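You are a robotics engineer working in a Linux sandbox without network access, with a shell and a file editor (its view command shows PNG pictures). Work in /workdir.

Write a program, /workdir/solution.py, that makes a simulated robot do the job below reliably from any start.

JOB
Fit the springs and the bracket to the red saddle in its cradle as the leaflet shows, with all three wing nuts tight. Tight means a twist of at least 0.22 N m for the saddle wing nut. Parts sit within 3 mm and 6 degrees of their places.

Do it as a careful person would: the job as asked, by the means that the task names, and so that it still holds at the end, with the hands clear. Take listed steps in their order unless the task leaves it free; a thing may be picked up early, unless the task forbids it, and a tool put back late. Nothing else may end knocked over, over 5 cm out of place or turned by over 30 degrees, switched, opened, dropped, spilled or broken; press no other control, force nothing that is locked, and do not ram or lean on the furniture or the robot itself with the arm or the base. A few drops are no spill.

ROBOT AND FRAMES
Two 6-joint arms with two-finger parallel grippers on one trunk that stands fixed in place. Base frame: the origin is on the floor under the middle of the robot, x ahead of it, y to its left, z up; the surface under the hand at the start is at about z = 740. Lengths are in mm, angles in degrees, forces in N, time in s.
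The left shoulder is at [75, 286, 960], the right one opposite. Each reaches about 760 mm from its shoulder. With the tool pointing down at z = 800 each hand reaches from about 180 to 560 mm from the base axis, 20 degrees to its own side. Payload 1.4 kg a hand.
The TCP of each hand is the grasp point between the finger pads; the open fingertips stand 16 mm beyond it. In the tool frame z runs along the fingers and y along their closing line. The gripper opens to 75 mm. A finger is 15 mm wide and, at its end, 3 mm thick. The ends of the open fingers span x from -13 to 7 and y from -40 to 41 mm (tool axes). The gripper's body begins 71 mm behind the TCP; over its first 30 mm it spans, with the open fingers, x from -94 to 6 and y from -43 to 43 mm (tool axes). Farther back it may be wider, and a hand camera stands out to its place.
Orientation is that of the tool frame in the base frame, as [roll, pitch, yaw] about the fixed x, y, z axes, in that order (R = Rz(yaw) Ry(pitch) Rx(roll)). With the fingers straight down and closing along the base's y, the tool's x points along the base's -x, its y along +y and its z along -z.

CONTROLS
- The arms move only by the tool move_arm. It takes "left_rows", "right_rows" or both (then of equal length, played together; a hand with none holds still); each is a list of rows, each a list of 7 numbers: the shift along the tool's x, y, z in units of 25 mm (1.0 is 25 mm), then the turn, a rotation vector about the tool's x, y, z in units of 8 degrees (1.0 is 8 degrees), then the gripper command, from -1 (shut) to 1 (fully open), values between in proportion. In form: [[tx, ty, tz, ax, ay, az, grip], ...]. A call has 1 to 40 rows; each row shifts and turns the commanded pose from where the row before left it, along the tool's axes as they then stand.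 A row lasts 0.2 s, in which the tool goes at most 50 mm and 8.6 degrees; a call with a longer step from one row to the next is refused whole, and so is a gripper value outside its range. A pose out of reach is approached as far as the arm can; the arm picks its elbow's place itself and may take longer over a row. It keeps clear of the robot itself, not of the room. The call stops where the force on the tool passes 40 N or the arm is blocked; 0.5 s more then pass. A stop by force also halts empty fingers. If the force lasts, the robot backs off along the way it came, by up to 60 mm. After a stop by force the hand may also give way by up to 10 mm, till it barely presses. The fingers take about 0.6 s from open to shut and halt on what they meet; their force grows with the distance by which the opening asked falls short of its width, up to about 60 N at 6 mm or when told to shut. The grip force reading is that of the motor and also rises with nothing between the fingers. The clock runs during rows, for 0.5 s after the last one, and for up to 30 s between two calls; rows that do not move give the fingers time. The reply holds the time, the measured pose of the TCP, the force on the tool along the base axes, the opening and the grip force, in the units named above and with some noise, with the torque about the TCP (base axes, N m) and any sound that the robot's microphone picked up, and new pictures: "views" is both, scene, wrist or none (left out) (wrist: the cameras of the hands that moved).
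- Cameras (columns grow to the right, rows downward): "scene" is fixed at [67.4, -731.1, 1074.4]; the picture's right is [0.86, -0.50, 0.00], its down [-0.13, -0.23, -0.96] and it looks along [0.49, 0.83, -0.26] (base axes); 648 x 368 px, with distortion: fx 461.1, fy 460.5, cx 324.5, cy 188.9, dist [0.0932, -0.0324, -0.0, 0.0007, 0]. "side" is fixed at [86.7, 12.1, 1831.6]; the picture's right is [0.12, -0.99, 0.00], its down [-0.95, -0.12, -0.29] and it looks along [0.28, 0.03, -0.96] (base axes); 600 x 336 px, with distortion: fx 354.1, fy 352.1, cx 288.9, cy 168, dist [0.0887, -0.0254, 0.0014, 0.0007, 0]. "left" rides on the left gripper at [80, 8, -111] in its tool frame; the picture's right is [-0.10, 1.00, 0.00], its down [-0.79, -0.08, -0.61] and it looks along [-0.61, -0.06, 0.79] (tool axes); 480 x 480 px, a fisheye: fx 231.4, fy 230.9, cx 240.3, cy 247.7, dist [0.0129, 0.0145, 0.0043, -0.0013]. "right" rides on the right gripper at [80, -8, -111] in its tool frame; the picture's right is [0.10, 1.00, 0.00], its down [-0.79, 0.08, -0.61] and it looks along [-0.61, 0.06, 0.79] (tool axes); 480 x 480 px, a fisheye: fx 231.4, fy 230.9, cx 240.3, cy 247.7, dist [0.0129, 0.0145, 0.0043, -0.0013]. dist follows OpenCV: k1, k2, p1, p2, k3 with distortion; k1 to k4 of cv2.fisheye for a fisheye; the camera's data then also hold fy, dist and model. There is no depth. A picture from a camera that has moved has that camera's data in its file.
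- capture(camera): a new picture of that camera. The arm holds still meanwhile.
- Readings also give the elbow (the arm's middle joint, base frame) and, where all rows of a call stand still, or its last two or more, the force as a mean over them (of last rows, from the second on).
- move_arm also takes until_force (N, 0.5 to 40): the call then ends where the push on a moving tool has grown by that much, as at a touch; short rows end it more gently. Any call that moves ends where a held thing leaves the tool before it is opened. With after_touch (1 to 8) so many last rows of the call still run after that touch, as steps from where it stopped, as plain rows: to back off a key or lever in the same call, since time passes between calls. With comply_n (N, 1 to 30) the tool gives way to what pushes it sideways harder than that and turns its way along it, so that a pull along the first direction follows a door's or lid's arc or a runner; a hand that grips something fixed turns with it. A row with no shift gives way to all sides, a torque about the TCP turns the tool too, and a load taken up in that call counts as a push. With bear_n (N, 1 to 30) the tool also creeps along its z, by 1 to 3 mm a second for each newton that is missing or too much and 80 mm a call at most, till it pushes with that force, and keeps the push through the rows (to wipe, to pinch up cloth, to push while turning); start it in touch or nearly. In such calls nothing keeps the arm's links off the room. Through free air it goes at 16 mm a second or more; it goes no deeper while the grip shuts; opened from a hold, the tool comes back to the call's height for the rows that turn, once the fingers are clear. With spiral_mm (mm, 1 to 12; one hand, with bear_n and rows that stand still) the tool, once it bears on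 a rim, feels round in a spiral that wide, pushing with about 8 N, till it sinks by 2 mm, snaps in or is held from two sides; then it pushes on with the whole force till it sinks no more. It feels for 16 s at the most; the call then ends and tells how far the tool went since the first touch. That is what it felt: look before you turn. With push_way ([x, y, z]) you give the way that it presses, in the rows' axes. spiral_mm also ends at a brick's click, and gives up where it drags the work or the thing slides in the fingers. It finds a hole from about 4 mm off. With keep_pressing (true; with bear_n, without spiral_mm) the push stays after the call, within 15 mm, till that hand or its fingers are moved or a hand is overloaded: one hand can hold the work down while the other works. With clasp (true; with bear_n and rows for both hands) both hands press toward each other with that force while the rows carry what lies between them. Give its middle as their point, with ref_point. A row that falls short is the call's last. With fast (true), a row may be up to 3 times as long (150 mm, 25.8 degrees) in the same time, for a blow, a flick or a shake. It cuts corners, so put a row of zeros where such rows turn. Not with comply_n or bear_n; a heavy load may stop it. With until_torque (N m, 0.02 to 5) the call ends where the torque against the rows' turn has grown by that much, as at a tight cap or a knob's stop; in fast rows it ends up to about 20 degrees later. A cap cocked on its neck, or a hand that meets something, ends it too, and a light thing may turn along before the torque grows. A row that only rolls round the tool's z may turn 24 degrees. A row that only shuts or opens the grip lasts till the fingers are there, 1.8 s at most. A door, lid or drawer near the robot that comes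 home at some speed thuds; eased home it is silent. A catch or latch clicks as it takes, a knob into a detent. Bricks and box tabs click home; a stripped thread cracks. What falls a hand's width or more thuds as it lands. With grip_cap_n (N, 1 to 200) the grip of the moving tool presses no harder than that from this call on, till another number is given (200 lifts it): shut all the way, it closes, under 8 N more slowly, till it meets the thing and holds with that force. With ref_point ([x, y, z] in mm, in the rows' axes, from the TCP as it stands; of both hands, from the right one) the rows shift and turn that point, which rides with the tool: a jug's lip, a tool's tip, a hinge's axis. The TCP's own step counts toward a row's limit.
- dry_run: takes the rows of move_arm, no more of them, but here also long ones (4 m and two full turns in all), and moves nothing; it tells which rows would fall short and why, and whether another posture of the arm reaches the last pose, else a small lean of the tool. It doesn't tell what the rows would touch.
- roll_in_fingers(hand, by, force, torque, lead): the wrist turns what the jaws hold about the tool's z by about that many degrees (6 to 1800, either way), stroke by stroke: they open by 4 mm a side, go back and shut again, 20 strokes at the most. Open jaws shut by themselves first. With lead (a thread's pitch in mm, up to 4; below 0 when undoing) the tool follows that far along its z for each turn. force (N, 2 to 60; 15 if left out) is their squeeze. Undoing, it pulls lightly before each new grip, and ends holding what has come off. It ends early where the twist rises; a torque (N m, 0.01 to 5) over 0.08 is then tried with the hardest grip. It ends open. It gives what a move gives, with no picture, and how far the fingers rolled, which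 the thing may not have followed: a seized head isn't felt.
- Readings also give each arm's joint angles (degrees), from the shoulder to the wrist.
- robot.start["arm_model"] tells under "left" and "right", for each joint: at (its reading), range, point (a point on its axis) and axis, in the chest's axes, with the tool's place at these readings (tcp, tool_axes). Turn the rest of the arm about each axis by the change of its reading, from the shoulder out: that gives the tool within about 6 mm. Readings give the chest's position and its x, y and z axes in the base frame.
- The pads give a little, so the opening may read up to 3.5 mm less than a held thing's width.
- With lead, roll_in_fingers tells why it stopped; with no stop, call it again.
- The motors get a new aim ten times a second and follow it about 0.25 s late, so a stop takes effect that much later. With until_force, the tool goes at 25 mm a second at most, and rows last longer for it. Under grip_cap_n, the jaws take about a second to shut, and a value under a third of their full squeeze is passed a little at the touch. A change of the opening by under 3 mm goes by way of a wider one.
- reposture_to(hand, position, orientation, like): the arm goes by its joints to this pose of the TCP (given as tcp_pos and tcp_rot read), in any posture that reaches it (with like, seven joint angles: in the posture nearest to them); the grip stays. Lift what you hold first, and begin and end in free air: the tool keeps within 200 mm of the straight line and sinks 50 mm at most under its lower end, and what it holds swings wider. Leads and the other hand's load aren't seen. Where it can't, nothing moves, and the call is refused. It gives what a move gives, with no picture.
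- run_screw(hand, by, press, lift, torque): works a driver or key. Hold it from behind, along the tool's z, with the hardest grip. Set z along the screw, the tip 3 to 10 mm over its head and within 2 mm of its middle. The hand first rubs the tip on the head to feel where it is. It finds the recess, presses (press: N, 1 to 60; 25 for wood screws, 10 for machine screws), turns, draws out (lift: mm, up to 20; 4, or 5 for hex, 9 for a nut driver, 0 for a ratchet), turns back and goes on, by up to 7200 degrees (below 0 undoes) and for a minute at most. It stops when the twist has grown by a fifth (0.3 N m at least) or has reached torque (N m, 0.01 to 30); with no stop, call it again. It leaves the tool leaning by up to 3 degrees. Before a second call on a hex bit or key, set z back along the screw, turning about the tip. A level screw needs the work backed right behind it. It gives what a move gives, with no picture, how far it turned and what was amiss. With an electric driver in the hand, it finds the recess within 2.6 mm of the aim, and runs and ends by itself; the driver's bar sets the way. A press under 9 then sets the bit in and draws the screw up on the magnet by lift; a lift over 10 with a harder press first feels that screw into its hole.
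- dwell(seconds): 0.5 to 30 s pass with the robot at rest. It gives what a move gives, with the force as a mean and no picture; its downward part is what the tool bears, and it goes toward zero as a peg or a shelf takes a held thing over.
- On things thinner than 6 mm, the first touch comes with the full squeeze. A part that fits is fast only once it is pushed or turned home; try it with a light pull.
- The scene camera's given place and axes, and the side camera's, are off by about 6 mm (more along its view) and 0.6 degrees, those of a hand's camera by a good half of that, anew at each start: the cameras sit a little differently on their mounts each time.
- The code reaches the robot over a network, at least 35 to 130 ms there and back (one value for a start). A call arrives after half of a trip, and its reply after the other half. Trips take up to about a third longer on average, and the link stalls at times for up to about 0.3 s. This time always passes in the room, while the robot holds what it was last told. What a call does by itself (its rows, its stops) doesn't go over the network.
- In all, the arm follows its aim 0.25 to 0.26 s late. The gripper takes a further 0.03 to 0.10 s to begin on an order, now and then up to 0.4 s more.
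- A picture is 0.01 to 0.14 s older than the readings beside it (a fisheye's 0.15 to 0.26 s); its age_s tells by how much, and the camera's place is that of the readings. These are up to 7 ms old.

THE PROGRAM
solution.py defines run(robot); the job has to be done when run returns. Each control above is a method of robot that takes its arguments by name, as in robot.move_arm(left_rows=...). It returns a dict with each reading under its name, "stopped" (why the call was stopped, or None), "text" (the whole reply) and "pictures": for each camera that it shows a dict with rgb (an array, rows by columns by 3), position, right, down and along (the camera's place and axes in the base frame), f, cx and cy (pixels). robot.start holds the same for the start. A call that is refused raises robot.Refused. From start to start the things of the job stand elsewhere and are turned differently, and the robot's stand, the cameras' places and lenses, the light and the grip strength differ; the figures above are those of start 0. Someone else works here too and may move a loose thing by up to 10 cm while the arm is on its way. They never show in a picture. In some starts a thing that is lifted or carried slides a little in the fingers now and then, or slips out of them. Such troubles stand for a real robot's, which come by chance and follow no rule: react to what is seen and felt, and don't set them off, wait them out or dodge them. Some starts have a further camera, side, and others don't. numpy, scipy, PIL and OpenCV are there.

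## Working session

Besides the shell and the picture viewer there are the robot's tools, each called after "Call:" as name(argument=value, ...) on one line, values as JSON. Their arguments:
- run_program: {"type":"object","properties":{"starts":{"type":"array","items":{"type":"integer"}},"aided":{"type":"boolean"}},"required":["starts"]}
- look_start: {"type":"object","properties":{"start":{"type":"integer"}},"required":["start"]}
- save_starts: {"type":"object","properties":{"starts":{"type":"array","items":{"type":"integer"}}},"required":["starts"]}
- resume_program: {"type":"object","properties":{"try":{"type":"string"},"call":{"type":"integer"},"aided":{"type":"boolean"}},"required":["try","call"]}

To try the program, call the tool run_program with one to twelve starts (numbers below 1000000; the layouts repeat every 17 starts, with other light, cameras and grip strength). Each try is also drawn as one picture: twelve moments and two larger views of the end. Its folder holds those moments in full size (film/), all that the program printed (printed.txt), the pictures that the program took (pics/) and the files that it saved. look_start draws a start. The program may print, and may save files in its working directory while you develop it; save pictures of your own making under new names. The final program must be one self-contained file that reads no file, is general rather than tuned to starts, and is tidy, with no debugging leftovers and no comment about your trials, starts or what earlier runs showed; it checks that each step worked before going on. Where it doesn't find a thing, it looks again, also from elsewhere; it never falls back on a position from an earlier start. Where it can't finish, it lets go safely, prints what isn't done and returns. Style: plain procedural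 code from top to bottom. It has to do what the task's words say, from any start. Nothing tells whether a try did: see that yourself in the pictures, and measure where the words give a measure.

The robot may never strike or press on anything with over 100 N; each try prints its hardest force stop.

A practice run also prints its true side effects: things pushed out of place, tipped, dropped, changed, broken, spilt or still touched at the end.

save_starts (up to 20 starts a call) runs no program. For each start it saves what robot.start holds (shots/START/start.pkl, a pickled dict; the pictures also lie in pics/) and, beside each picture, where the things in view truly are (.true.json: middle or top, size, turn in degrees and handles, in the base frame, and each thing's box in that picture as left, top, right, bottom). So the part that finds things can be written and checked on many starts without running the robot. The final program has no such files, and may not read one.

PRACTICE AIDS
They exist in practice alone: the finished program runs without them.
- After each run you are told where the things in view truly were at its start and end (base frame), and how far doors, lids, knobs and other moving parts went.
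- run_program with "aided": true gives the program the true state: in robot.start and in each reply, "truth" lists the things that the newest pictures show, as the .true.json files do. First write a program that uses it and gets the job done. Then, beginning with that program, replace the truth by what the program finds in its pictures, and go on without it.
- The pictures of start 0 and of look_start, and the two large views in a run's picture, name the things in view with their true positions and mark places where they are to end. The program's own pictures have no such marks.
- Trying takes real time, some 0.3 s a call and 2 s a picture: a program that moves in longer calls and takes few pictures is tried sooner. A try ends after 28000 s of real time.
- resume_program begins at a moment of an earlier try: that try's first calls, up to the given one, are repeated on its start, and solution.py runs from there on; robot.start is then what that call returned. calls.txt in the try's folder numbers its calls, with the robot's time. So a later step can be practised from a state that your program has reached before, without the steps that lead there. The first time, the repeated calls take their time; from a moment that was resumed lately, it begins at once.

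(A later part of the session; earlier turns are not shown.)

View /workdir/tmp/a.png

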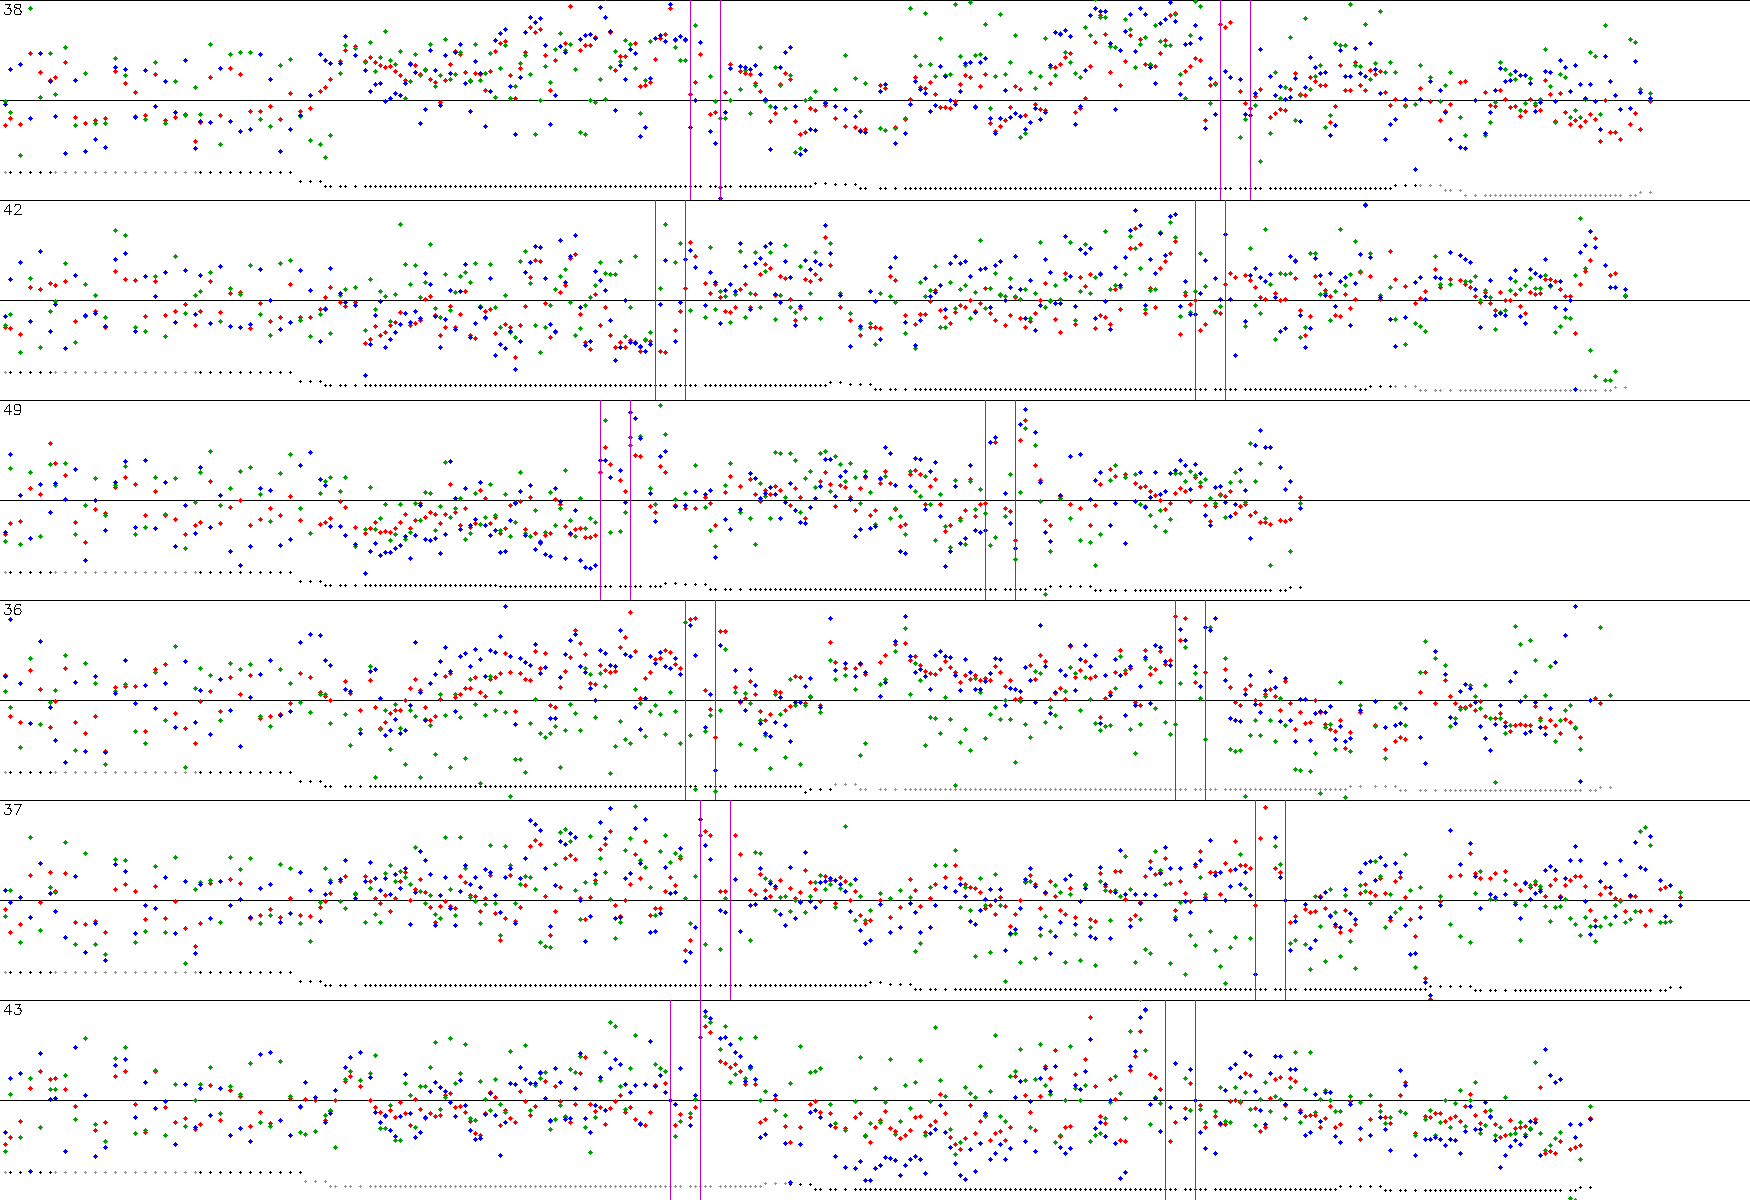

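```bash
cd /workdir; ls -la . src dev runs; wc -l src/*.py dev/*.py
```

```text
.:
total 104
drwxr-xr-x 10 agent agent  4096 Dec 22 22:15 .
drwxr-xr-x 22 root  root   4096 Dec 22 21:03 ..
drwxr-xr-x  2 agent agent  4096 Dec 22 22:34 __pycache__
drwxr-xr-x  2 agent agent  4096 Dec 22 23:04 dev
drwxr-xr-x  2 agent agent  4096 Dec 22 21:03 pics
drwxr-xr-x 33 agent agent  4096 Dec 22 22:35 runs
drwxr-xr-x 19 agent agent  4096 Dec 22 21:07 shots
-rw-r--r--  1 agent agent 58544 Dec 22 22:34 solution.py
drwxr-xr-x  2 agent agent  4096 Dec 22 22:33 src
drwxr-xr-x  3 agent agent  4096 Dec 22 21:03 start0
drwxr-xr-x  2 agent agent  4096 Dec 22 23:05 tmp

dev:
total 100
drwxr-xr-x  2 agent agent 4096 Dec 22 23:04 .
drwxr-xr-x 10 agent agent 4096 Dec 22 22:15 ..
-rw-r--r--  1 agent agent  884 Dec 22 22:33 aid.py
-rw-r--r--  1 agent agent 2904 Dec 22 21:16 base0.py
-rw-r--r--  1 agent agent  602 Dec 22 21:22 cam.py
-rw-r--r--  1 agent agent 3978 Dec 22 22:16 e1.py
-rw-r--r--  1 agent agent 5491 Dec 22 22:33 e2.py
-rw-r--r--  1 agent agent 1398 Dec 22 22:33 fake.py
-rw-r--r--  1 agent agent 2213 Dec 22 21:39 fing.py
-rw-r--r--  1 agent agent 2513 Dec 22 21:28 fitm.py
-rw-r--r--  1 agent agent 2020 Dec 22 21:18 kin.py
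-rw-r--r--  1 agent agent 2717 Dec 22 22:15 lib.py
-rwxr-xr-x  1 agent agent  102 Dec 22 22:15 mk.sh
-rw-r--r--  1 agent agent  794 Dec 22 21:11 mont.py
-rw-r--r--  1 agent agent  550 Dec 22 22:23 moved.py
-rw-r--r--  1 agent agent 1455 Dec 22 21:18 mv.py
-rw-r--r--  1 agent agent  993 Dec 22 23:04 pecks.py
-rw-r--r--  1 agent agent 2293 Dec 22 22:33 rec.py
-rw-r--r--  1 agent agent 5031 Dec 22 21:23 sfm.py
-rw-r--r--  1 agent agent  354 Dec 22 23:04 show.py
-rw-r--r--  1 agent agent 1761 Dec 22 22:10 t_cal.py
-rw-r--r--  1 agent agent  816 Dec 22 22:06 t_ortho.py
-rw-r--r--  1 agent agent  793 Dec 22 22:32 t_plan.py

runs:
total 132
drwxr-xr-x 33 agent agent 4096 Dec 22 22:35 .
drwxr-xr-x 10 agent agent 4096 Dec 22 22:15 ..
drwxr-xr-x  4 agent agent 4096 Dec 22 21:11 002_start0
drwxr-xr-x  4 agent agent 4096 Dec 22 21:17 003_start0
drwxr-xr-x  4 agent agent 4096 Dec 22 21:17 003_start1
drwxr-xr-x  4 agent agent 4096 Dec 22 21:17 003_start2
drwxr-xr-x  4 agent agent 4096 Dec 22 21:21 004_start17
drwxr-xr-x  4 agent agent 4096 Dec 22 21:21 004_start18
drwxr-xr-x  4 agent agent 4096 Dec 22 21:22 004_start19
drwxr-xr-x  4 agent agent 4096 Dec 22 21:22 004_start20
drwxr-xr-x  4 agent agent 4096 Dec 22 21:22 004_start22
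drwxr-xr-x  4 agent agent 4096 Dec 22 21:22 004_start24
drwxr-xr-x  4 agent agent 4096 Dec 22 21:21 004_start25
drwxr-xr-x  4 agent agent 4096 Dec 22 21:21 004_start26
drwxr-xr-x  4 agent agent 4096 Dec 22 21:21 004_start27
drwxr-xr-x  4 agent agent 4096 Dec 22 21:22 004_start29
drwxr-xr-x  4 agent agent 4096 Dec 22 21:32 005_start0
drwxr-xr-x  4 agent agent 4096 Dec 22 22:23 006_start17
drwxr-xr-x  4 agent agent 4096 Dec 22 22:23 006_start18
drwxr-xr-x  4 agent agent 4096 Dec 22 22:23 006_start24
drwxr-xr-x  4 agent agent 4096 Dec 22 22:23 006_start27
drwxr-xr-x  4 agent agent 4096 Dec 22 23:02 007_start35
drwxr-xr-x  4 agent agent 4096 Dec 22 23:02 007_start36
drwxr-xr-x  4 agent agent 4096 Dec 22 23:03 007_start37
drwxr-xr-x  4 agent agent 4096 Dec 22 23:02 007_start38
drwxr-xr-x  4 agent agent 4096 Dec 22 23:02 007_start40
drwxr-xr-x  4 agent agent 4096 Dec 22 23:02 007_start42
drwxr-xr-x  4 agent agent 4096 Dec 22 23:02 007_start43
drwxr-xr-x  4 agent agent 4096 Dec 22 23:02 007_start45
drwxr-xr-x  4 agent agent 4096 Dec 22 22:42 007_start47
drwxr-xr-x  4 agent agent 4096 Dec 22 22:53 007_start48
drwxr-xr-x  4 agent agent 4096 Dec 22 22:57 007_start49
drwxr-xr-x  4 agent agent 4096 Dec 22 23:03 007_start50

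src:
total 76
drwxr-xr-x  2 agent agent  4096 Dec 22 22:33 .
drwxr-xr-x 10 agent agent  4096 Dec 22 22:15 ..
-rw-r--r--  1 agent agent  4367 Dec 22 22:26 10_geometry.py
-rw-r--r--  1 agent agent 14588 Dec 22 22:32 20_camera.py
-rw-r--r--  1 agent agent  4434 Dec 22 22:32 30_bench.py
-rw-r--r--  1 agent agent  6752 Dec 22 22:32 40_parts.py
-rw-r--r--  1 agent agent  8551 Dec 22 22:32 50_motion.py
-rw-r--r--  1 agent agent  3813 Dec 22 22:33 60_plan.py
-rw-r--r--  1 agent agent  4512 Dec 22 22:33 70_survey.py
-rw-r--r--  1 agent agent  2859 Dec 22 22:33 80_handle.py
  121 src/10_geometry.py
  280 src/20_camera.py
   83 src/30_bench.py
  131 src/40_parts.py
  185 src/50_motion.py
   75 src/60_plan.py
   87 src/70_survey.py
   58 src/80_handle.py
   14 dev/aid.py
   63 dev/base0.py
   10 dev/cam.py
   56 dev/e1.py
   89 dev/e2.py
   22 dev/fake.py
   34 dev/fing.py
   46 dev/fitm.py
   39 dev/kin.py
   48 dev/lib.py
   16 dev/mont.py
    9 dev/moved.py
   30 dev/mv.py
   19 dev/pecks.py
   39 dev/rec.py
   74 dev/sfm.py
    5 dev/show.py
   27 dev/t_cal.py
   17 dev/t_ortho.py
    6 dev/t_plan.py
 1683 total
```

```bash
cd /workdir; cat src/10_geometry.py src/20_camera.py
```

```text
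from functools import cache, partial

import cv2
import numpy as np
from scipy.spatial.transform import Rotation

HANDS = ("left", "right")
UP = np.array([0.0, 0.0, 1.0])


# ---------------------------------------------------------------- geometry
# A pose is a pair (position, rotation matrix). Lengths are in mm, angles in degrees.

def unit(v):
    return v / (np.linalg.norm(v, axis=-1, keepdims=True) + 1e-12)


def rot(vector):
    return cv2.Rodrigues(np.radians(np.array(vector, float)))[0]


def rotvec(matrix):
    return Rotation.from_matrix(matrix).as_rotvec(degrees=True)


def angle(a, b):
    return np.degrees(np.arccos(np.clip(unit(a) @ unit(b), -1, 1)))


def swing(a, b):
    """The shortest rotation that takes direction a to direction b."""
    return rot(unit(np.cross(a, b) + [1e-9, 0, 0]) * angle(a, b))


def compose(a, b):
    return a[0] + a[1] @ b[0], a[1] @ b[1]


def invert(pose):
    return -pose[1].T @ pose[0], pose[1].T


def apply(pose, points):
    return np.asarray(points) @ pose[1].T + pose[0]


def local(pose, points):
    return (np.asarray(points) - pose[0]) @ pose[1]


def shifted(pose, by):
    return pose[0] + by, pose[1]


def turned(pose, vector, about):
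    turn = rot(vector)
    return about + turn @ (pose[0] - about), turn @ pose[1]


def pointing(yaw, tilt, roll=0):
    """Tool axes: fingers down, leaning by tilt toward the heading yaw, then rolled."""
    return rot([0, 0, yaw]) @ rot([0, 180 - tilt, 0]) @ rot([0, 0, roll])


# ---------------------------------------------------------------- kinematics
# Joints: base turn, shoulder, elbow, wrist pitch, wrist side, roll.

BASE = {"left": np.array([60.0, 300.0, 960.0]), "right": np.array([60.0, -300.0, 960.0])}
SHOULDER, UPPER_ARM, FOREARM, ELBOW_BEND, WRIST = 20.0, 264.0, 252.24, 13.761, 74.0
TOOL = np.array([44.0, 0.0, 166.3])
JOINT_LOW = np.array([-140.0, -85.0, 19.0, -87.0, -86.0, -117.0])
JOINT_HIGH = np.array([140.0, 116.0, 172.0, 87.0, 86.0, 117.0])
LINK_WEIGHT = np.array([12.8, 8.8, 4.5, 3.4, 6.9])


def chain(hand, q):
    """The tool's pose, and a point on and the direction of each joint's axis."""
    plane = rot([0, 0, q[0]])
    pitch = np.radians([q[1], q[1] + q[2] - ELBOW_BEND, q[1] + q[2] + q[3]])
    links = np.outer(np.sin(pitch), plane[:, 0]) + np.outer(np.cos(pitch), UP)
    points = np.cumsum([BASE[hand], SHOULDER * plane[:, 0], UPPER_ARM * links[0],
                        FOREARM * links[1], WRIST * links[2], np.zeros(3)], axis=0)
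    wrist = plane @ rot([0, q[1] + q[2] + q[3], 0])
    tool = wrist @ rot([q[4], 0, 0]) @ rot([0, 0, q[5]])
    axes = np.array([UP, plane[:, 1], plane[:, 1], plane[:, 1], wrist[:, 0], tool[:, 2]])
    return (points[5] + tool @ TOOL, tool), points, axes


def forward(hand, q):
    return chain(hand, q)[0]


def inverse(hand, pose):
    """Joint angles for one pose or a stack of them; out of reach, the elbow leaves its range."""
    position, tool = pose
    w = position - tool @ TOOL - BASE[hand]
    turn = np.arctan2(w[..., 1], w[..., 0])
    cos, sin = np.cos(turn)[..., None], np.sin(turn)[..., None]
    out = cos * tool[..., 0, :] + sin * tool[..., 1, :]
    side = cos * tool[..., 1, :] - sin * tool[..., 0, :]
    pitch = np.arctan2(out[..., 2], tool[..., 2, 2]) % (2 * np.pi)
    u = np.hypot(w[..., 0], w[..., 1]) - SHOULDER - WRIST * np.sin(pitch)
    v = w[..., 2] - WRIST * np.cos(pitch)
    stretch = (u * u + v * v - UPPER_ARM ** 2 - FOREARM ** 2) / (2 * UPPER_ARM * FOREARM)
    bend = np.arccos(np.clip(stretch, -1, 1))
    shoulder = np.arctan2(u, v) - np.arctan2(FOREARM * np.sin(bend), UPPER_ARM + FOREARM * np.cos(bend))
    elbow = bend + np.radians(ELBOW_BEND)
    return np.degrees(np.stack([turn, shoulder, elbow - np.maximum(stretch - 1, 0), pitch - shoulder - elbow,
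                                -np.arcsin(np.clip(side[..., 2], -1, 1)),
                                np.arctan2(side[..., 0], side[..., 1])], axis=-1))


def gravity_torque(hand, q):
    """The torque (N m) that the arm's weight puts on each joint."""
    (_, tool), points, axes = chain(hand, q)
    centres = np.vstack([(points[1:5] + points[2:6]) / 2, points[5] + tool @ [5, 0, 70]])
    borne = np.triu(np.ones((6, 5)), -1) * LINK_WEIGHT
    lever = borne @ centres - borne.sum(1)[:, None] * points
    return (lever[:, 0] * axes[:, 1] - lever[:, 1] * axes[:, 0]) / 1000


# ---------------------------------------------------------------- true hand and camera poses
# The readings come from the motors. Each arm's errors are one vector: six joint offsets, six
# flexes (degrees per N m), six backlashes, the camera's shift and turn on its mount, and the
# shift of the whole arm.

MOUNT = {"left": (np.array([80.3, 8.0, -111.0]), rot([-28.44, -31.36, 91.78])),
         "right": (np.array([80.3, -8.0, -111.0]), rot([-30.56, -27.70, 81.11]))}
USUAL_ERROR = np.r_[np.zeros(6), 0, 0.055, 0.045, 0.4, 1.3, 0, 0.14, 0.02, 0, 0, 0.08, 0.06, np.zeros(9)]
ERROR_SPREAD = np.r_[0.5, 0.5, 0.5, 4, 4, 4, 1e-3, 0.015, 0.015, 0.06, 0.25, 1e-3,
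                     0.03, 0.01, 1e-3, 1e-3, 0.02, 0.02, 4, 2, 4, 0.3, 0.3, 0.3, 50, 50, 50]
MIDDLE_POSTURE = np.array([0.0, 25, 85, 70, 0, 0])
TIP = 16.0
FULL_OPENING = 75.0
# Cuts through a finger, as (z, x of its front, x of its back, thickness).
FINGER_SECTIONS = [(TIP, 5.6, -6.5, 3.0), (-4, 6.0, -23, 6.4), (-42, 7.0, -55, 19.0), (-60, 8.0, -70, 21.5)]

arms = {hand: {"error": USUAL_ERROR.copy(), "opening": FULL_OPENING, "held": None} for hand in HANDS}


def true_tool(hand, q, lag, error):
    play = np.tanh(lag / 0.1)
    bent = q + error[:6] + error[6:12] * gravity_torque(hand, q) - error[12:18] * play
    return shifted(forward(hand, bent), error[24:])


def true_mount(hand, error):
    return MOUNT[hand][0] + error[18:21], rot(error[21:24]) @ MOUNT[hand][1]


def project(picture, points, camera=None):
    x = local(camera or picture["camera"], points)
    r = np.hypot(x[..., 0], x[..., 1]) + 1e-9
    theta = np.arctan2(r, x[..., 2])
    scale = theta * np.polyval(picture["lens"], theta * theta) / r
    return picture["middle"] + picture["focus"] * scale[..., None] * x[..., :2]


def lens_rays(picture, pixels):
    """Directions, in the camera's own axes, in which these pixels look."""
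    xy = (pixels - picture["middle"]) / picture["focus"]
    bent = np.linalg.norm(xy, axis=-1, keepdims=True) + 1e-9
    theta = bent
    for _ in range(6):
        theta = bent / np.polyval(picture["lens"], theta * theta)
    return np.concatenate([np.sin(theta) * xy / bent, np.cos(theta)], axis=-1)


def on_level(picture, pixels, z):
    eye, axes = picture["camera"]
    rays = lens_rays(picture, np.asarray(pixels, float)) @ axes.T
    return eye + rays * (z - eye[2]) / np.minimum(rays[..., 2:], -1e-3)


def sample(image, pixels, method=cv2.INTER_LINEAR):
    pixels = np.asarray(pixels, np.float32)
    if pixels.ndim == 2:
        return cv2.remap(image, pixels[None], None, method)[0]
    return cv2.remap(image, pixels, None, method)


def open_view(picture):
    """Mask of the pixels that show the room and not the gripper or the lens's rim."""
    mask = np.zeros(picture["rgb"].shape[:2], np.uint8)
    cv2.circle(mask, tuple(int(v) for v in picture["middle"]), int(1.1 * picture["focus"][0]), 1, -1)
    mount = true_mount(picture["hand"], arms[picture["hand"]]["error"])
    pieces = [[(x, y, -58) for x in (8, -90) for y in np.linspace(-60, 60, 9)]
              + [(8, -60, -100), (8, 60, -100), (-10, -45, -190), (-10, 45, -190)]]
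    for side in (-1, 1):
        for pair in zip(FINGER_SECTIONS, FINGER_SECTIONS[1:]):
            pieces.append([(x, side * (picture["width"] / 2 + y), z)
                           for z, front, back, thick in pair for x in (front, back) for y in (0, thick)])
    for corners in pieces:
        hull = cv2.convexHull(np.int32(16 * project(picture, np.array(corners), mount)))
        cv2.fillConvexPoly(mask, hull, 0, shift=4)
    return cv2.erode(mask, np.ones((3, 3)), borderValue=0)


def locate_picture(picture):
    hand = picture["hand"]
    error = arms[hand]["error"]
    picture["tool"] = true_tool(hand, picture["q"], picture["lag"], error)
    picture["camera"] = compose(picture["tool"], true_mount(hand, error))
    picture["open"] = open_view(picture)


def make_picture(hand, shot, q, lag, width):
    colour = cv2.GaussianBlur(np.float32(shot["rgb"]) / 255, (0, 0), 0.6)
    picture = {"hand": hand, "q": q, "lag": lag, "width": width, "rgb": shot["rgb"], "colour": colour,
               "dark": -np.log(colour[..., :2].mean(2) + 0.3), "red": colour @ np.float32([1.5, -2.5, 0.8]),
               "middle": np.array([shot["cx"], shot["cy"]]), "focus": np.array([shot["f"], shot["fy"]]),
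               "lens": np.r_[np.asarray(shot["dist"])[::-1], 1.0]}
    locate_picture(picture)
    return picture


# ---------------------------------------------------------------- fitting outlines to pictures
# An outline is a list of (points, tangents, outward directions, channel). In a named channel the
# thing is brighter than its surroundings; in "colour" any change counts as an edge.

def polyline(corners, spacing):
    """Evenly spread points along a line through the corners, and their tangents."""
    corners = np.array(corners, float)
    points, tangents = [], []
    for a, b in zip(corners, corners[1:]):
        n = max(1, int(round(np.linalg.norm(b - a) / spacing)))
        points.append(a + (np.arange(n)[:, None] + 0.5) / n * (b - a))
        tangents.append(np.tile(unit(b - a), (n, 1)))
    return np.vstack(points), np.vstack(tangents)


def find_edges(picture, points, tangents, outward, channel, reach):
    """For each point: how far off its edge lies (px), how strong it is, and that distance's gradient."""
    steps = np.vstack([np.zeros(3), 0.05 * np.eye(3)])
    pixels = project(picture, points[:, None] + steps)
    slope = (pixels[:, 1:] - pixels[:, :1]) / 0.05
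    along = np.einsum("ni,nij->nj", tangents, slope)
    normal = unit(along[:, ::-1] * [1, -1])
    normal *= np.where(np.einsum("ni,nij,nj->n", outward, slope, normal) < 0, -1, 1)[:, None]
    offsets = np.arange(-reach - 1, reach + 1.01, 0.5)
    line = pixels[:, :1] + offsets[:, None] * normal[:, None]
    profile = sample(picture[channel], line, cv2.INTER_CUBIC)
    drop = profile[:, :-2] - profile[:, 2:]
    if channel == "colour":
        drop = np.linalg.norm(drop, axis=2) / (profile.mean((1, 2))[:, None] + 0.3)
    visible = sample(picture["open"], line, cv2.INTER_NEAREST)
    before, peak, after = drop[:, :-2], drop[:, 1:-1], drop[:, 2:]
    merit = np.where((peak >= before) & (peak > after), np.maximum(peak, 0), 0) * visible[:, :-4] * visible[:, 4:]
    best = (np.arange(len(points)), (np.sqrt(merit) * np.exp(-0.5 * (offsets[2:-2] / reach) ** 2)).argmax(1))
    fine = 0.25 * (before[best] - after[best]) / np.minimum(before[best] - 2 * peak[best] + after[best], -1e-6)
    strength = np.where(visible[:, len(offsets) // 2] > 0, merit[best], np.nan)
    return offsets[2:-2][best[1]] + np.clip(fine, -0.25, 0.25), strength, np.einsum("nij,nj->ni", slope, normal)


def fit_pose(outline, pose, pictures, spread, reaches, prior=None, axes=np.eye(3)):
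    """Move a thing till its outline lies on the pictures' edges.

    outline(eye) gives the outline in the thing's frame. spread tells how far the thing may shift
    and turn from the prior pose, along the given axes. Returns the pose and the share of the
    visible outline that lies on an edge."""
    prior = prior or pose
    hold = np.kron(np.eye(2), axes.T) / np.array(spread, float)[:, None]
    support = 0.0
    for reach in reaches:
        rows, misses = [hold], [hold @ np.r_[prior[0] - pose[0], rotvec(prior[1] @ pose[1].T)]]
        found = total = 0
        for picture in pictures:
            for points, tangents, outward, channel in outline(local(pose, picture["camera"][0])):
                if len(points) == 0:
                    continue
                arm = points @ pose[1].T
                miss, strength, slope = find_edges(picture, pose[0] + arm, tangents @ pose[1].T,
                                                   outward @ pose[1].T, channel, reach)
                trust = np.clip(np.nan_to_num(strength) / 0.12 - 0.15, 0, 1)
                scale = 0.2 * reach
                weight = trust / np.sqrt(1 + (miss / (1.5 * scale)) ** 2) / (2 * scale)
                rows.append(weight[:, None] * np.c_[slope, np.radians(np.cross(arm, slope))])
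                misses.append(weight * miss)
                found += (np.sqrt(trust) * np.exp(-miss ** 2)).sum()
                total += np.isfinite(strength).sum()
        step = np.linalg.lstsq(np.vstack(rows), np.concatenate(misses), rcond=None)[0]
        pose = pose[0] + step[:3], rot(step[3:]) @ pose[1]
        support = found / max(total, 20)
    return pose, support


# ---------------------------------------------------------------- self-calibration

def finger_outline(width):
    outline = []
    for side in (-1, 1):
        corners = np.array([(-35, 0.95, -18), (-15.8, 0.65, 4.5), (-6.3, 0.15, TIP), (5.5, 0.15, TIP),
                            (5.5, 2.83, TIP), (5.65, 6.25, -4)])
        corners[:, 1] = side * (corners[:, 1] + width / 2)
        points, tangents = polyline(corners, 2.0)
        outward = side * np.cross(tangents, [-0.6, 0, 0.8])
        outline.append((points, tangents, outward, "dark"))
    return outline


def fingertips_seen(pictures):
    """Where the middle between the open fingertips lies in the frame of their hand's camera."""
    bare = dict(pictures[0], camera=MOUNT[pictures[0]["hand"]], open=np.ones_like(pictures[0]["open"]),
                dark=np.float32(np.percentile([picture["dark"] for picture in pictures], 30, axis=0)))
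    outline = finger_outline(FULL_OPENING)
    pose, _ = fit_pose(lambda eye: outline, (np.zeros(3), np.eye(3)), [bare],
                       [5, 3, 5, 0.3, 0.3, 0.3], [24, 18, 14, 10, 6, 4, 2, 1.5])
    return local(bare["camera"], apply(pose, [0, 0, TIP]))


def level_grid(low, high, z, step=1.0):
    x, y = np.meshgrid(np.arange(low[0], high[0], step), np.arange(low[1], high[1], step), indexing="ij")
    return np.stack([x, y, np.full_like(x, z)], axis=-1)


def bench_features(picture):
    """SIFT features of the picture laid flat on the bench: their rays, looks and rough places."""
    eye = picture["camera"][0]
    grid = level_grid(eye[:2] - [150, 350], eye[:2] + [400, 350], BOARD_TOP)
    pixels = project(picture, grid)
    flat = np.uint8(sample(picture["rgb"], pixels, cv2.INTER_CUBIC) @ np.float32([0, 0.4, 0.6]))
    mask = sample(cv2.erode(picture["open"], np.ones((19, 19))), pixels, cv2.INTER_NEAREST)
    sift = cv2.SIFT_create(1500, contrastThreshold=0.015)
    spots = {spot.pt: cv2.KeyPoint(*spot.pt, spot.size, 0, 0, spot.octave)
             for spot in sift.detect(flat, mask) if spot.size < 14}
    spots, looks = sift.compute(flat, list(spots.values()))
    if len(spots) < 10:
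        return None
    places = grid[0, 0] + np.array([(spot.pt[1], spot.pt[0], 0) for spot in spots])
    return unit(local(picture["camera"], places)), np.sqrt(looks / looks.sum(1, keepdims=True)), np.float32(places)


def match_features(pictures):
    """Pairs of picture numbers, and the two rays that see the same spot in them."""
    features = [(i, f) for i, f in enumerate(map(bench_features, pictures)) if f]
    pairs, rays = [], []
    for n, (i, a) in enumerate(features):
        for j, b in features[:n]:
            apart = np.maximum(np.abs(a[2][:, :1] - b[2][:, 0]), np.abs(a[2][:, 1:2] - b[2][:, 1])) > 80
            unlike = 1 - a[1] @ b[1].T + apart
            best = unlike.argmin(1)
            first, second = np.partition(unlike, 1, axis=1)[:, :2].T
            good = (unlike.min(0)[best] == first) & (first < 0.09) & (first < 0.56 * second)
            pairs += [(i, j)] * int(good.sum())
            rays.append(np.stack([a[0][good], b[0][best[good]]], axis=1))
    return np.array(pairs), np.vstack(rays)


def calibrate(pictures, matches, scales, surface=None):
    """Find both arms' errors, so that the fingertips are where they are seen and rays to the same
    spot meet; with surface, which gives the bench's height at any place, they meet on the bench."""
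    tips = {hand: fingertips_seen([p for p in pictures if p["hand"] == hand]) for hand in HANDS}
    pairs, rays = matches

    def sight_lines(errors):
        cameras = [compose(true_tool(p["hand"], p["q"], p["lag"], errors[p["hand"]]),
                           true_mount(p["hand"], errors[p["hand"]])) for p in pictures]
        return (np.array([camera[0] for camera in cameras])[pairs],
                (np.array([camera[1] for camera in cameras])[pairs] @ rays[..., None])[..., 0])

    def landings(eyes, seen, z):
        return eyes + seen * (z - eyes[..., 2:]) / seen[..., 2:]

    def misfits(x):
        errors = dict(zip(HANDS, x.reshape(2, -1)))
        eyes, seen = sight_lines(errors)
        baseline = unit(eyes[:, :1] - eyes[:, 1:])
        normals = np.cross(baseline, seen)
        gaps = (normals[:, 0] * seen[:, 1]).sum(1) / np.sqrt((normals ** 2).sum((1, 2))) * pictures[0]["focus"][0]
        parallax = (np.diff(landings(eyes, seen, levels), axis=1) * baseline).sum((1, 2)) * seen[:, :, 2].prod(1)
        fingers = [local(true_mount(hand, errors[hand]), [0, 0, TIP]) - tips[hand] for hand in HANDS]
        drift = [true_tool(hand, MIDDLE_POSTURE, 0, errors[hand])[0] - forward(hand, MIDDLE_POSTURE)[0]
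                 for hand in HANDS]
        return np.r_[gaps, parallax[flat], np.ravel(fingers) / 0.1, np.ravel(drift) / 5,
                     ((x.reshape(2, -1) - USUAL_ERROR) / ERROR_SPREAD).ravel()]

    x = np.concatenate([arms[hand]["error"] for hand in HANDS])
    levels, flat = 0.0, np.zeros(len(pairs), bool)
    if surface:
        eyes, seen = sight_lines(dict(zip(HANDS, x.reshape(2, -1))))
        levels = surface(landings(eyes, seen, BOARD_TOP).mean(1))[:, None, None]
        apart = np.linalg.norm(np.diff(landings(eyes, seen, levels), axis=1), axis=(1, 2))
        flat = (levels.ravel() < BOARD_TOP + 7) & (apart < 1 + 0.05 * np.linalg.norm(eyes[:, 0] - eyes[:, 1], axis=1))
    count = len(pairs) + flat.sum()
    free = np.flatnonzero(np.tile(ERROR_SPREAD, 2) > 2e-3)
    for scale in scales:
        now = misfits(x)
        slopes = np.array([(misfits(x + 0.01 * np.eye(len(x))[k]) - now) / 0.01 for k in free]).T
        weight, step = np.ones(len(now)), np.zeros(len(free))
        for _ in range(5):
            gaps = (now + slopes @ step)[:count]
            weight[:count] = 1 / (1 + (gaps / scale) ** 2) / (1 + scale) ** 2
            step = np.linalg.solve((slopes.T * weight) @ slopes, -slopes.T @ (now * weight))
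        x[free] += step
    for hand, error in zip(HANDS, x.reshape(2, -1)):
        arms[hand]["error"] = error
    for picture in pictures:
        locate_picture(picture)
    return np.median(np.abs(gaps)) < 0.6
```

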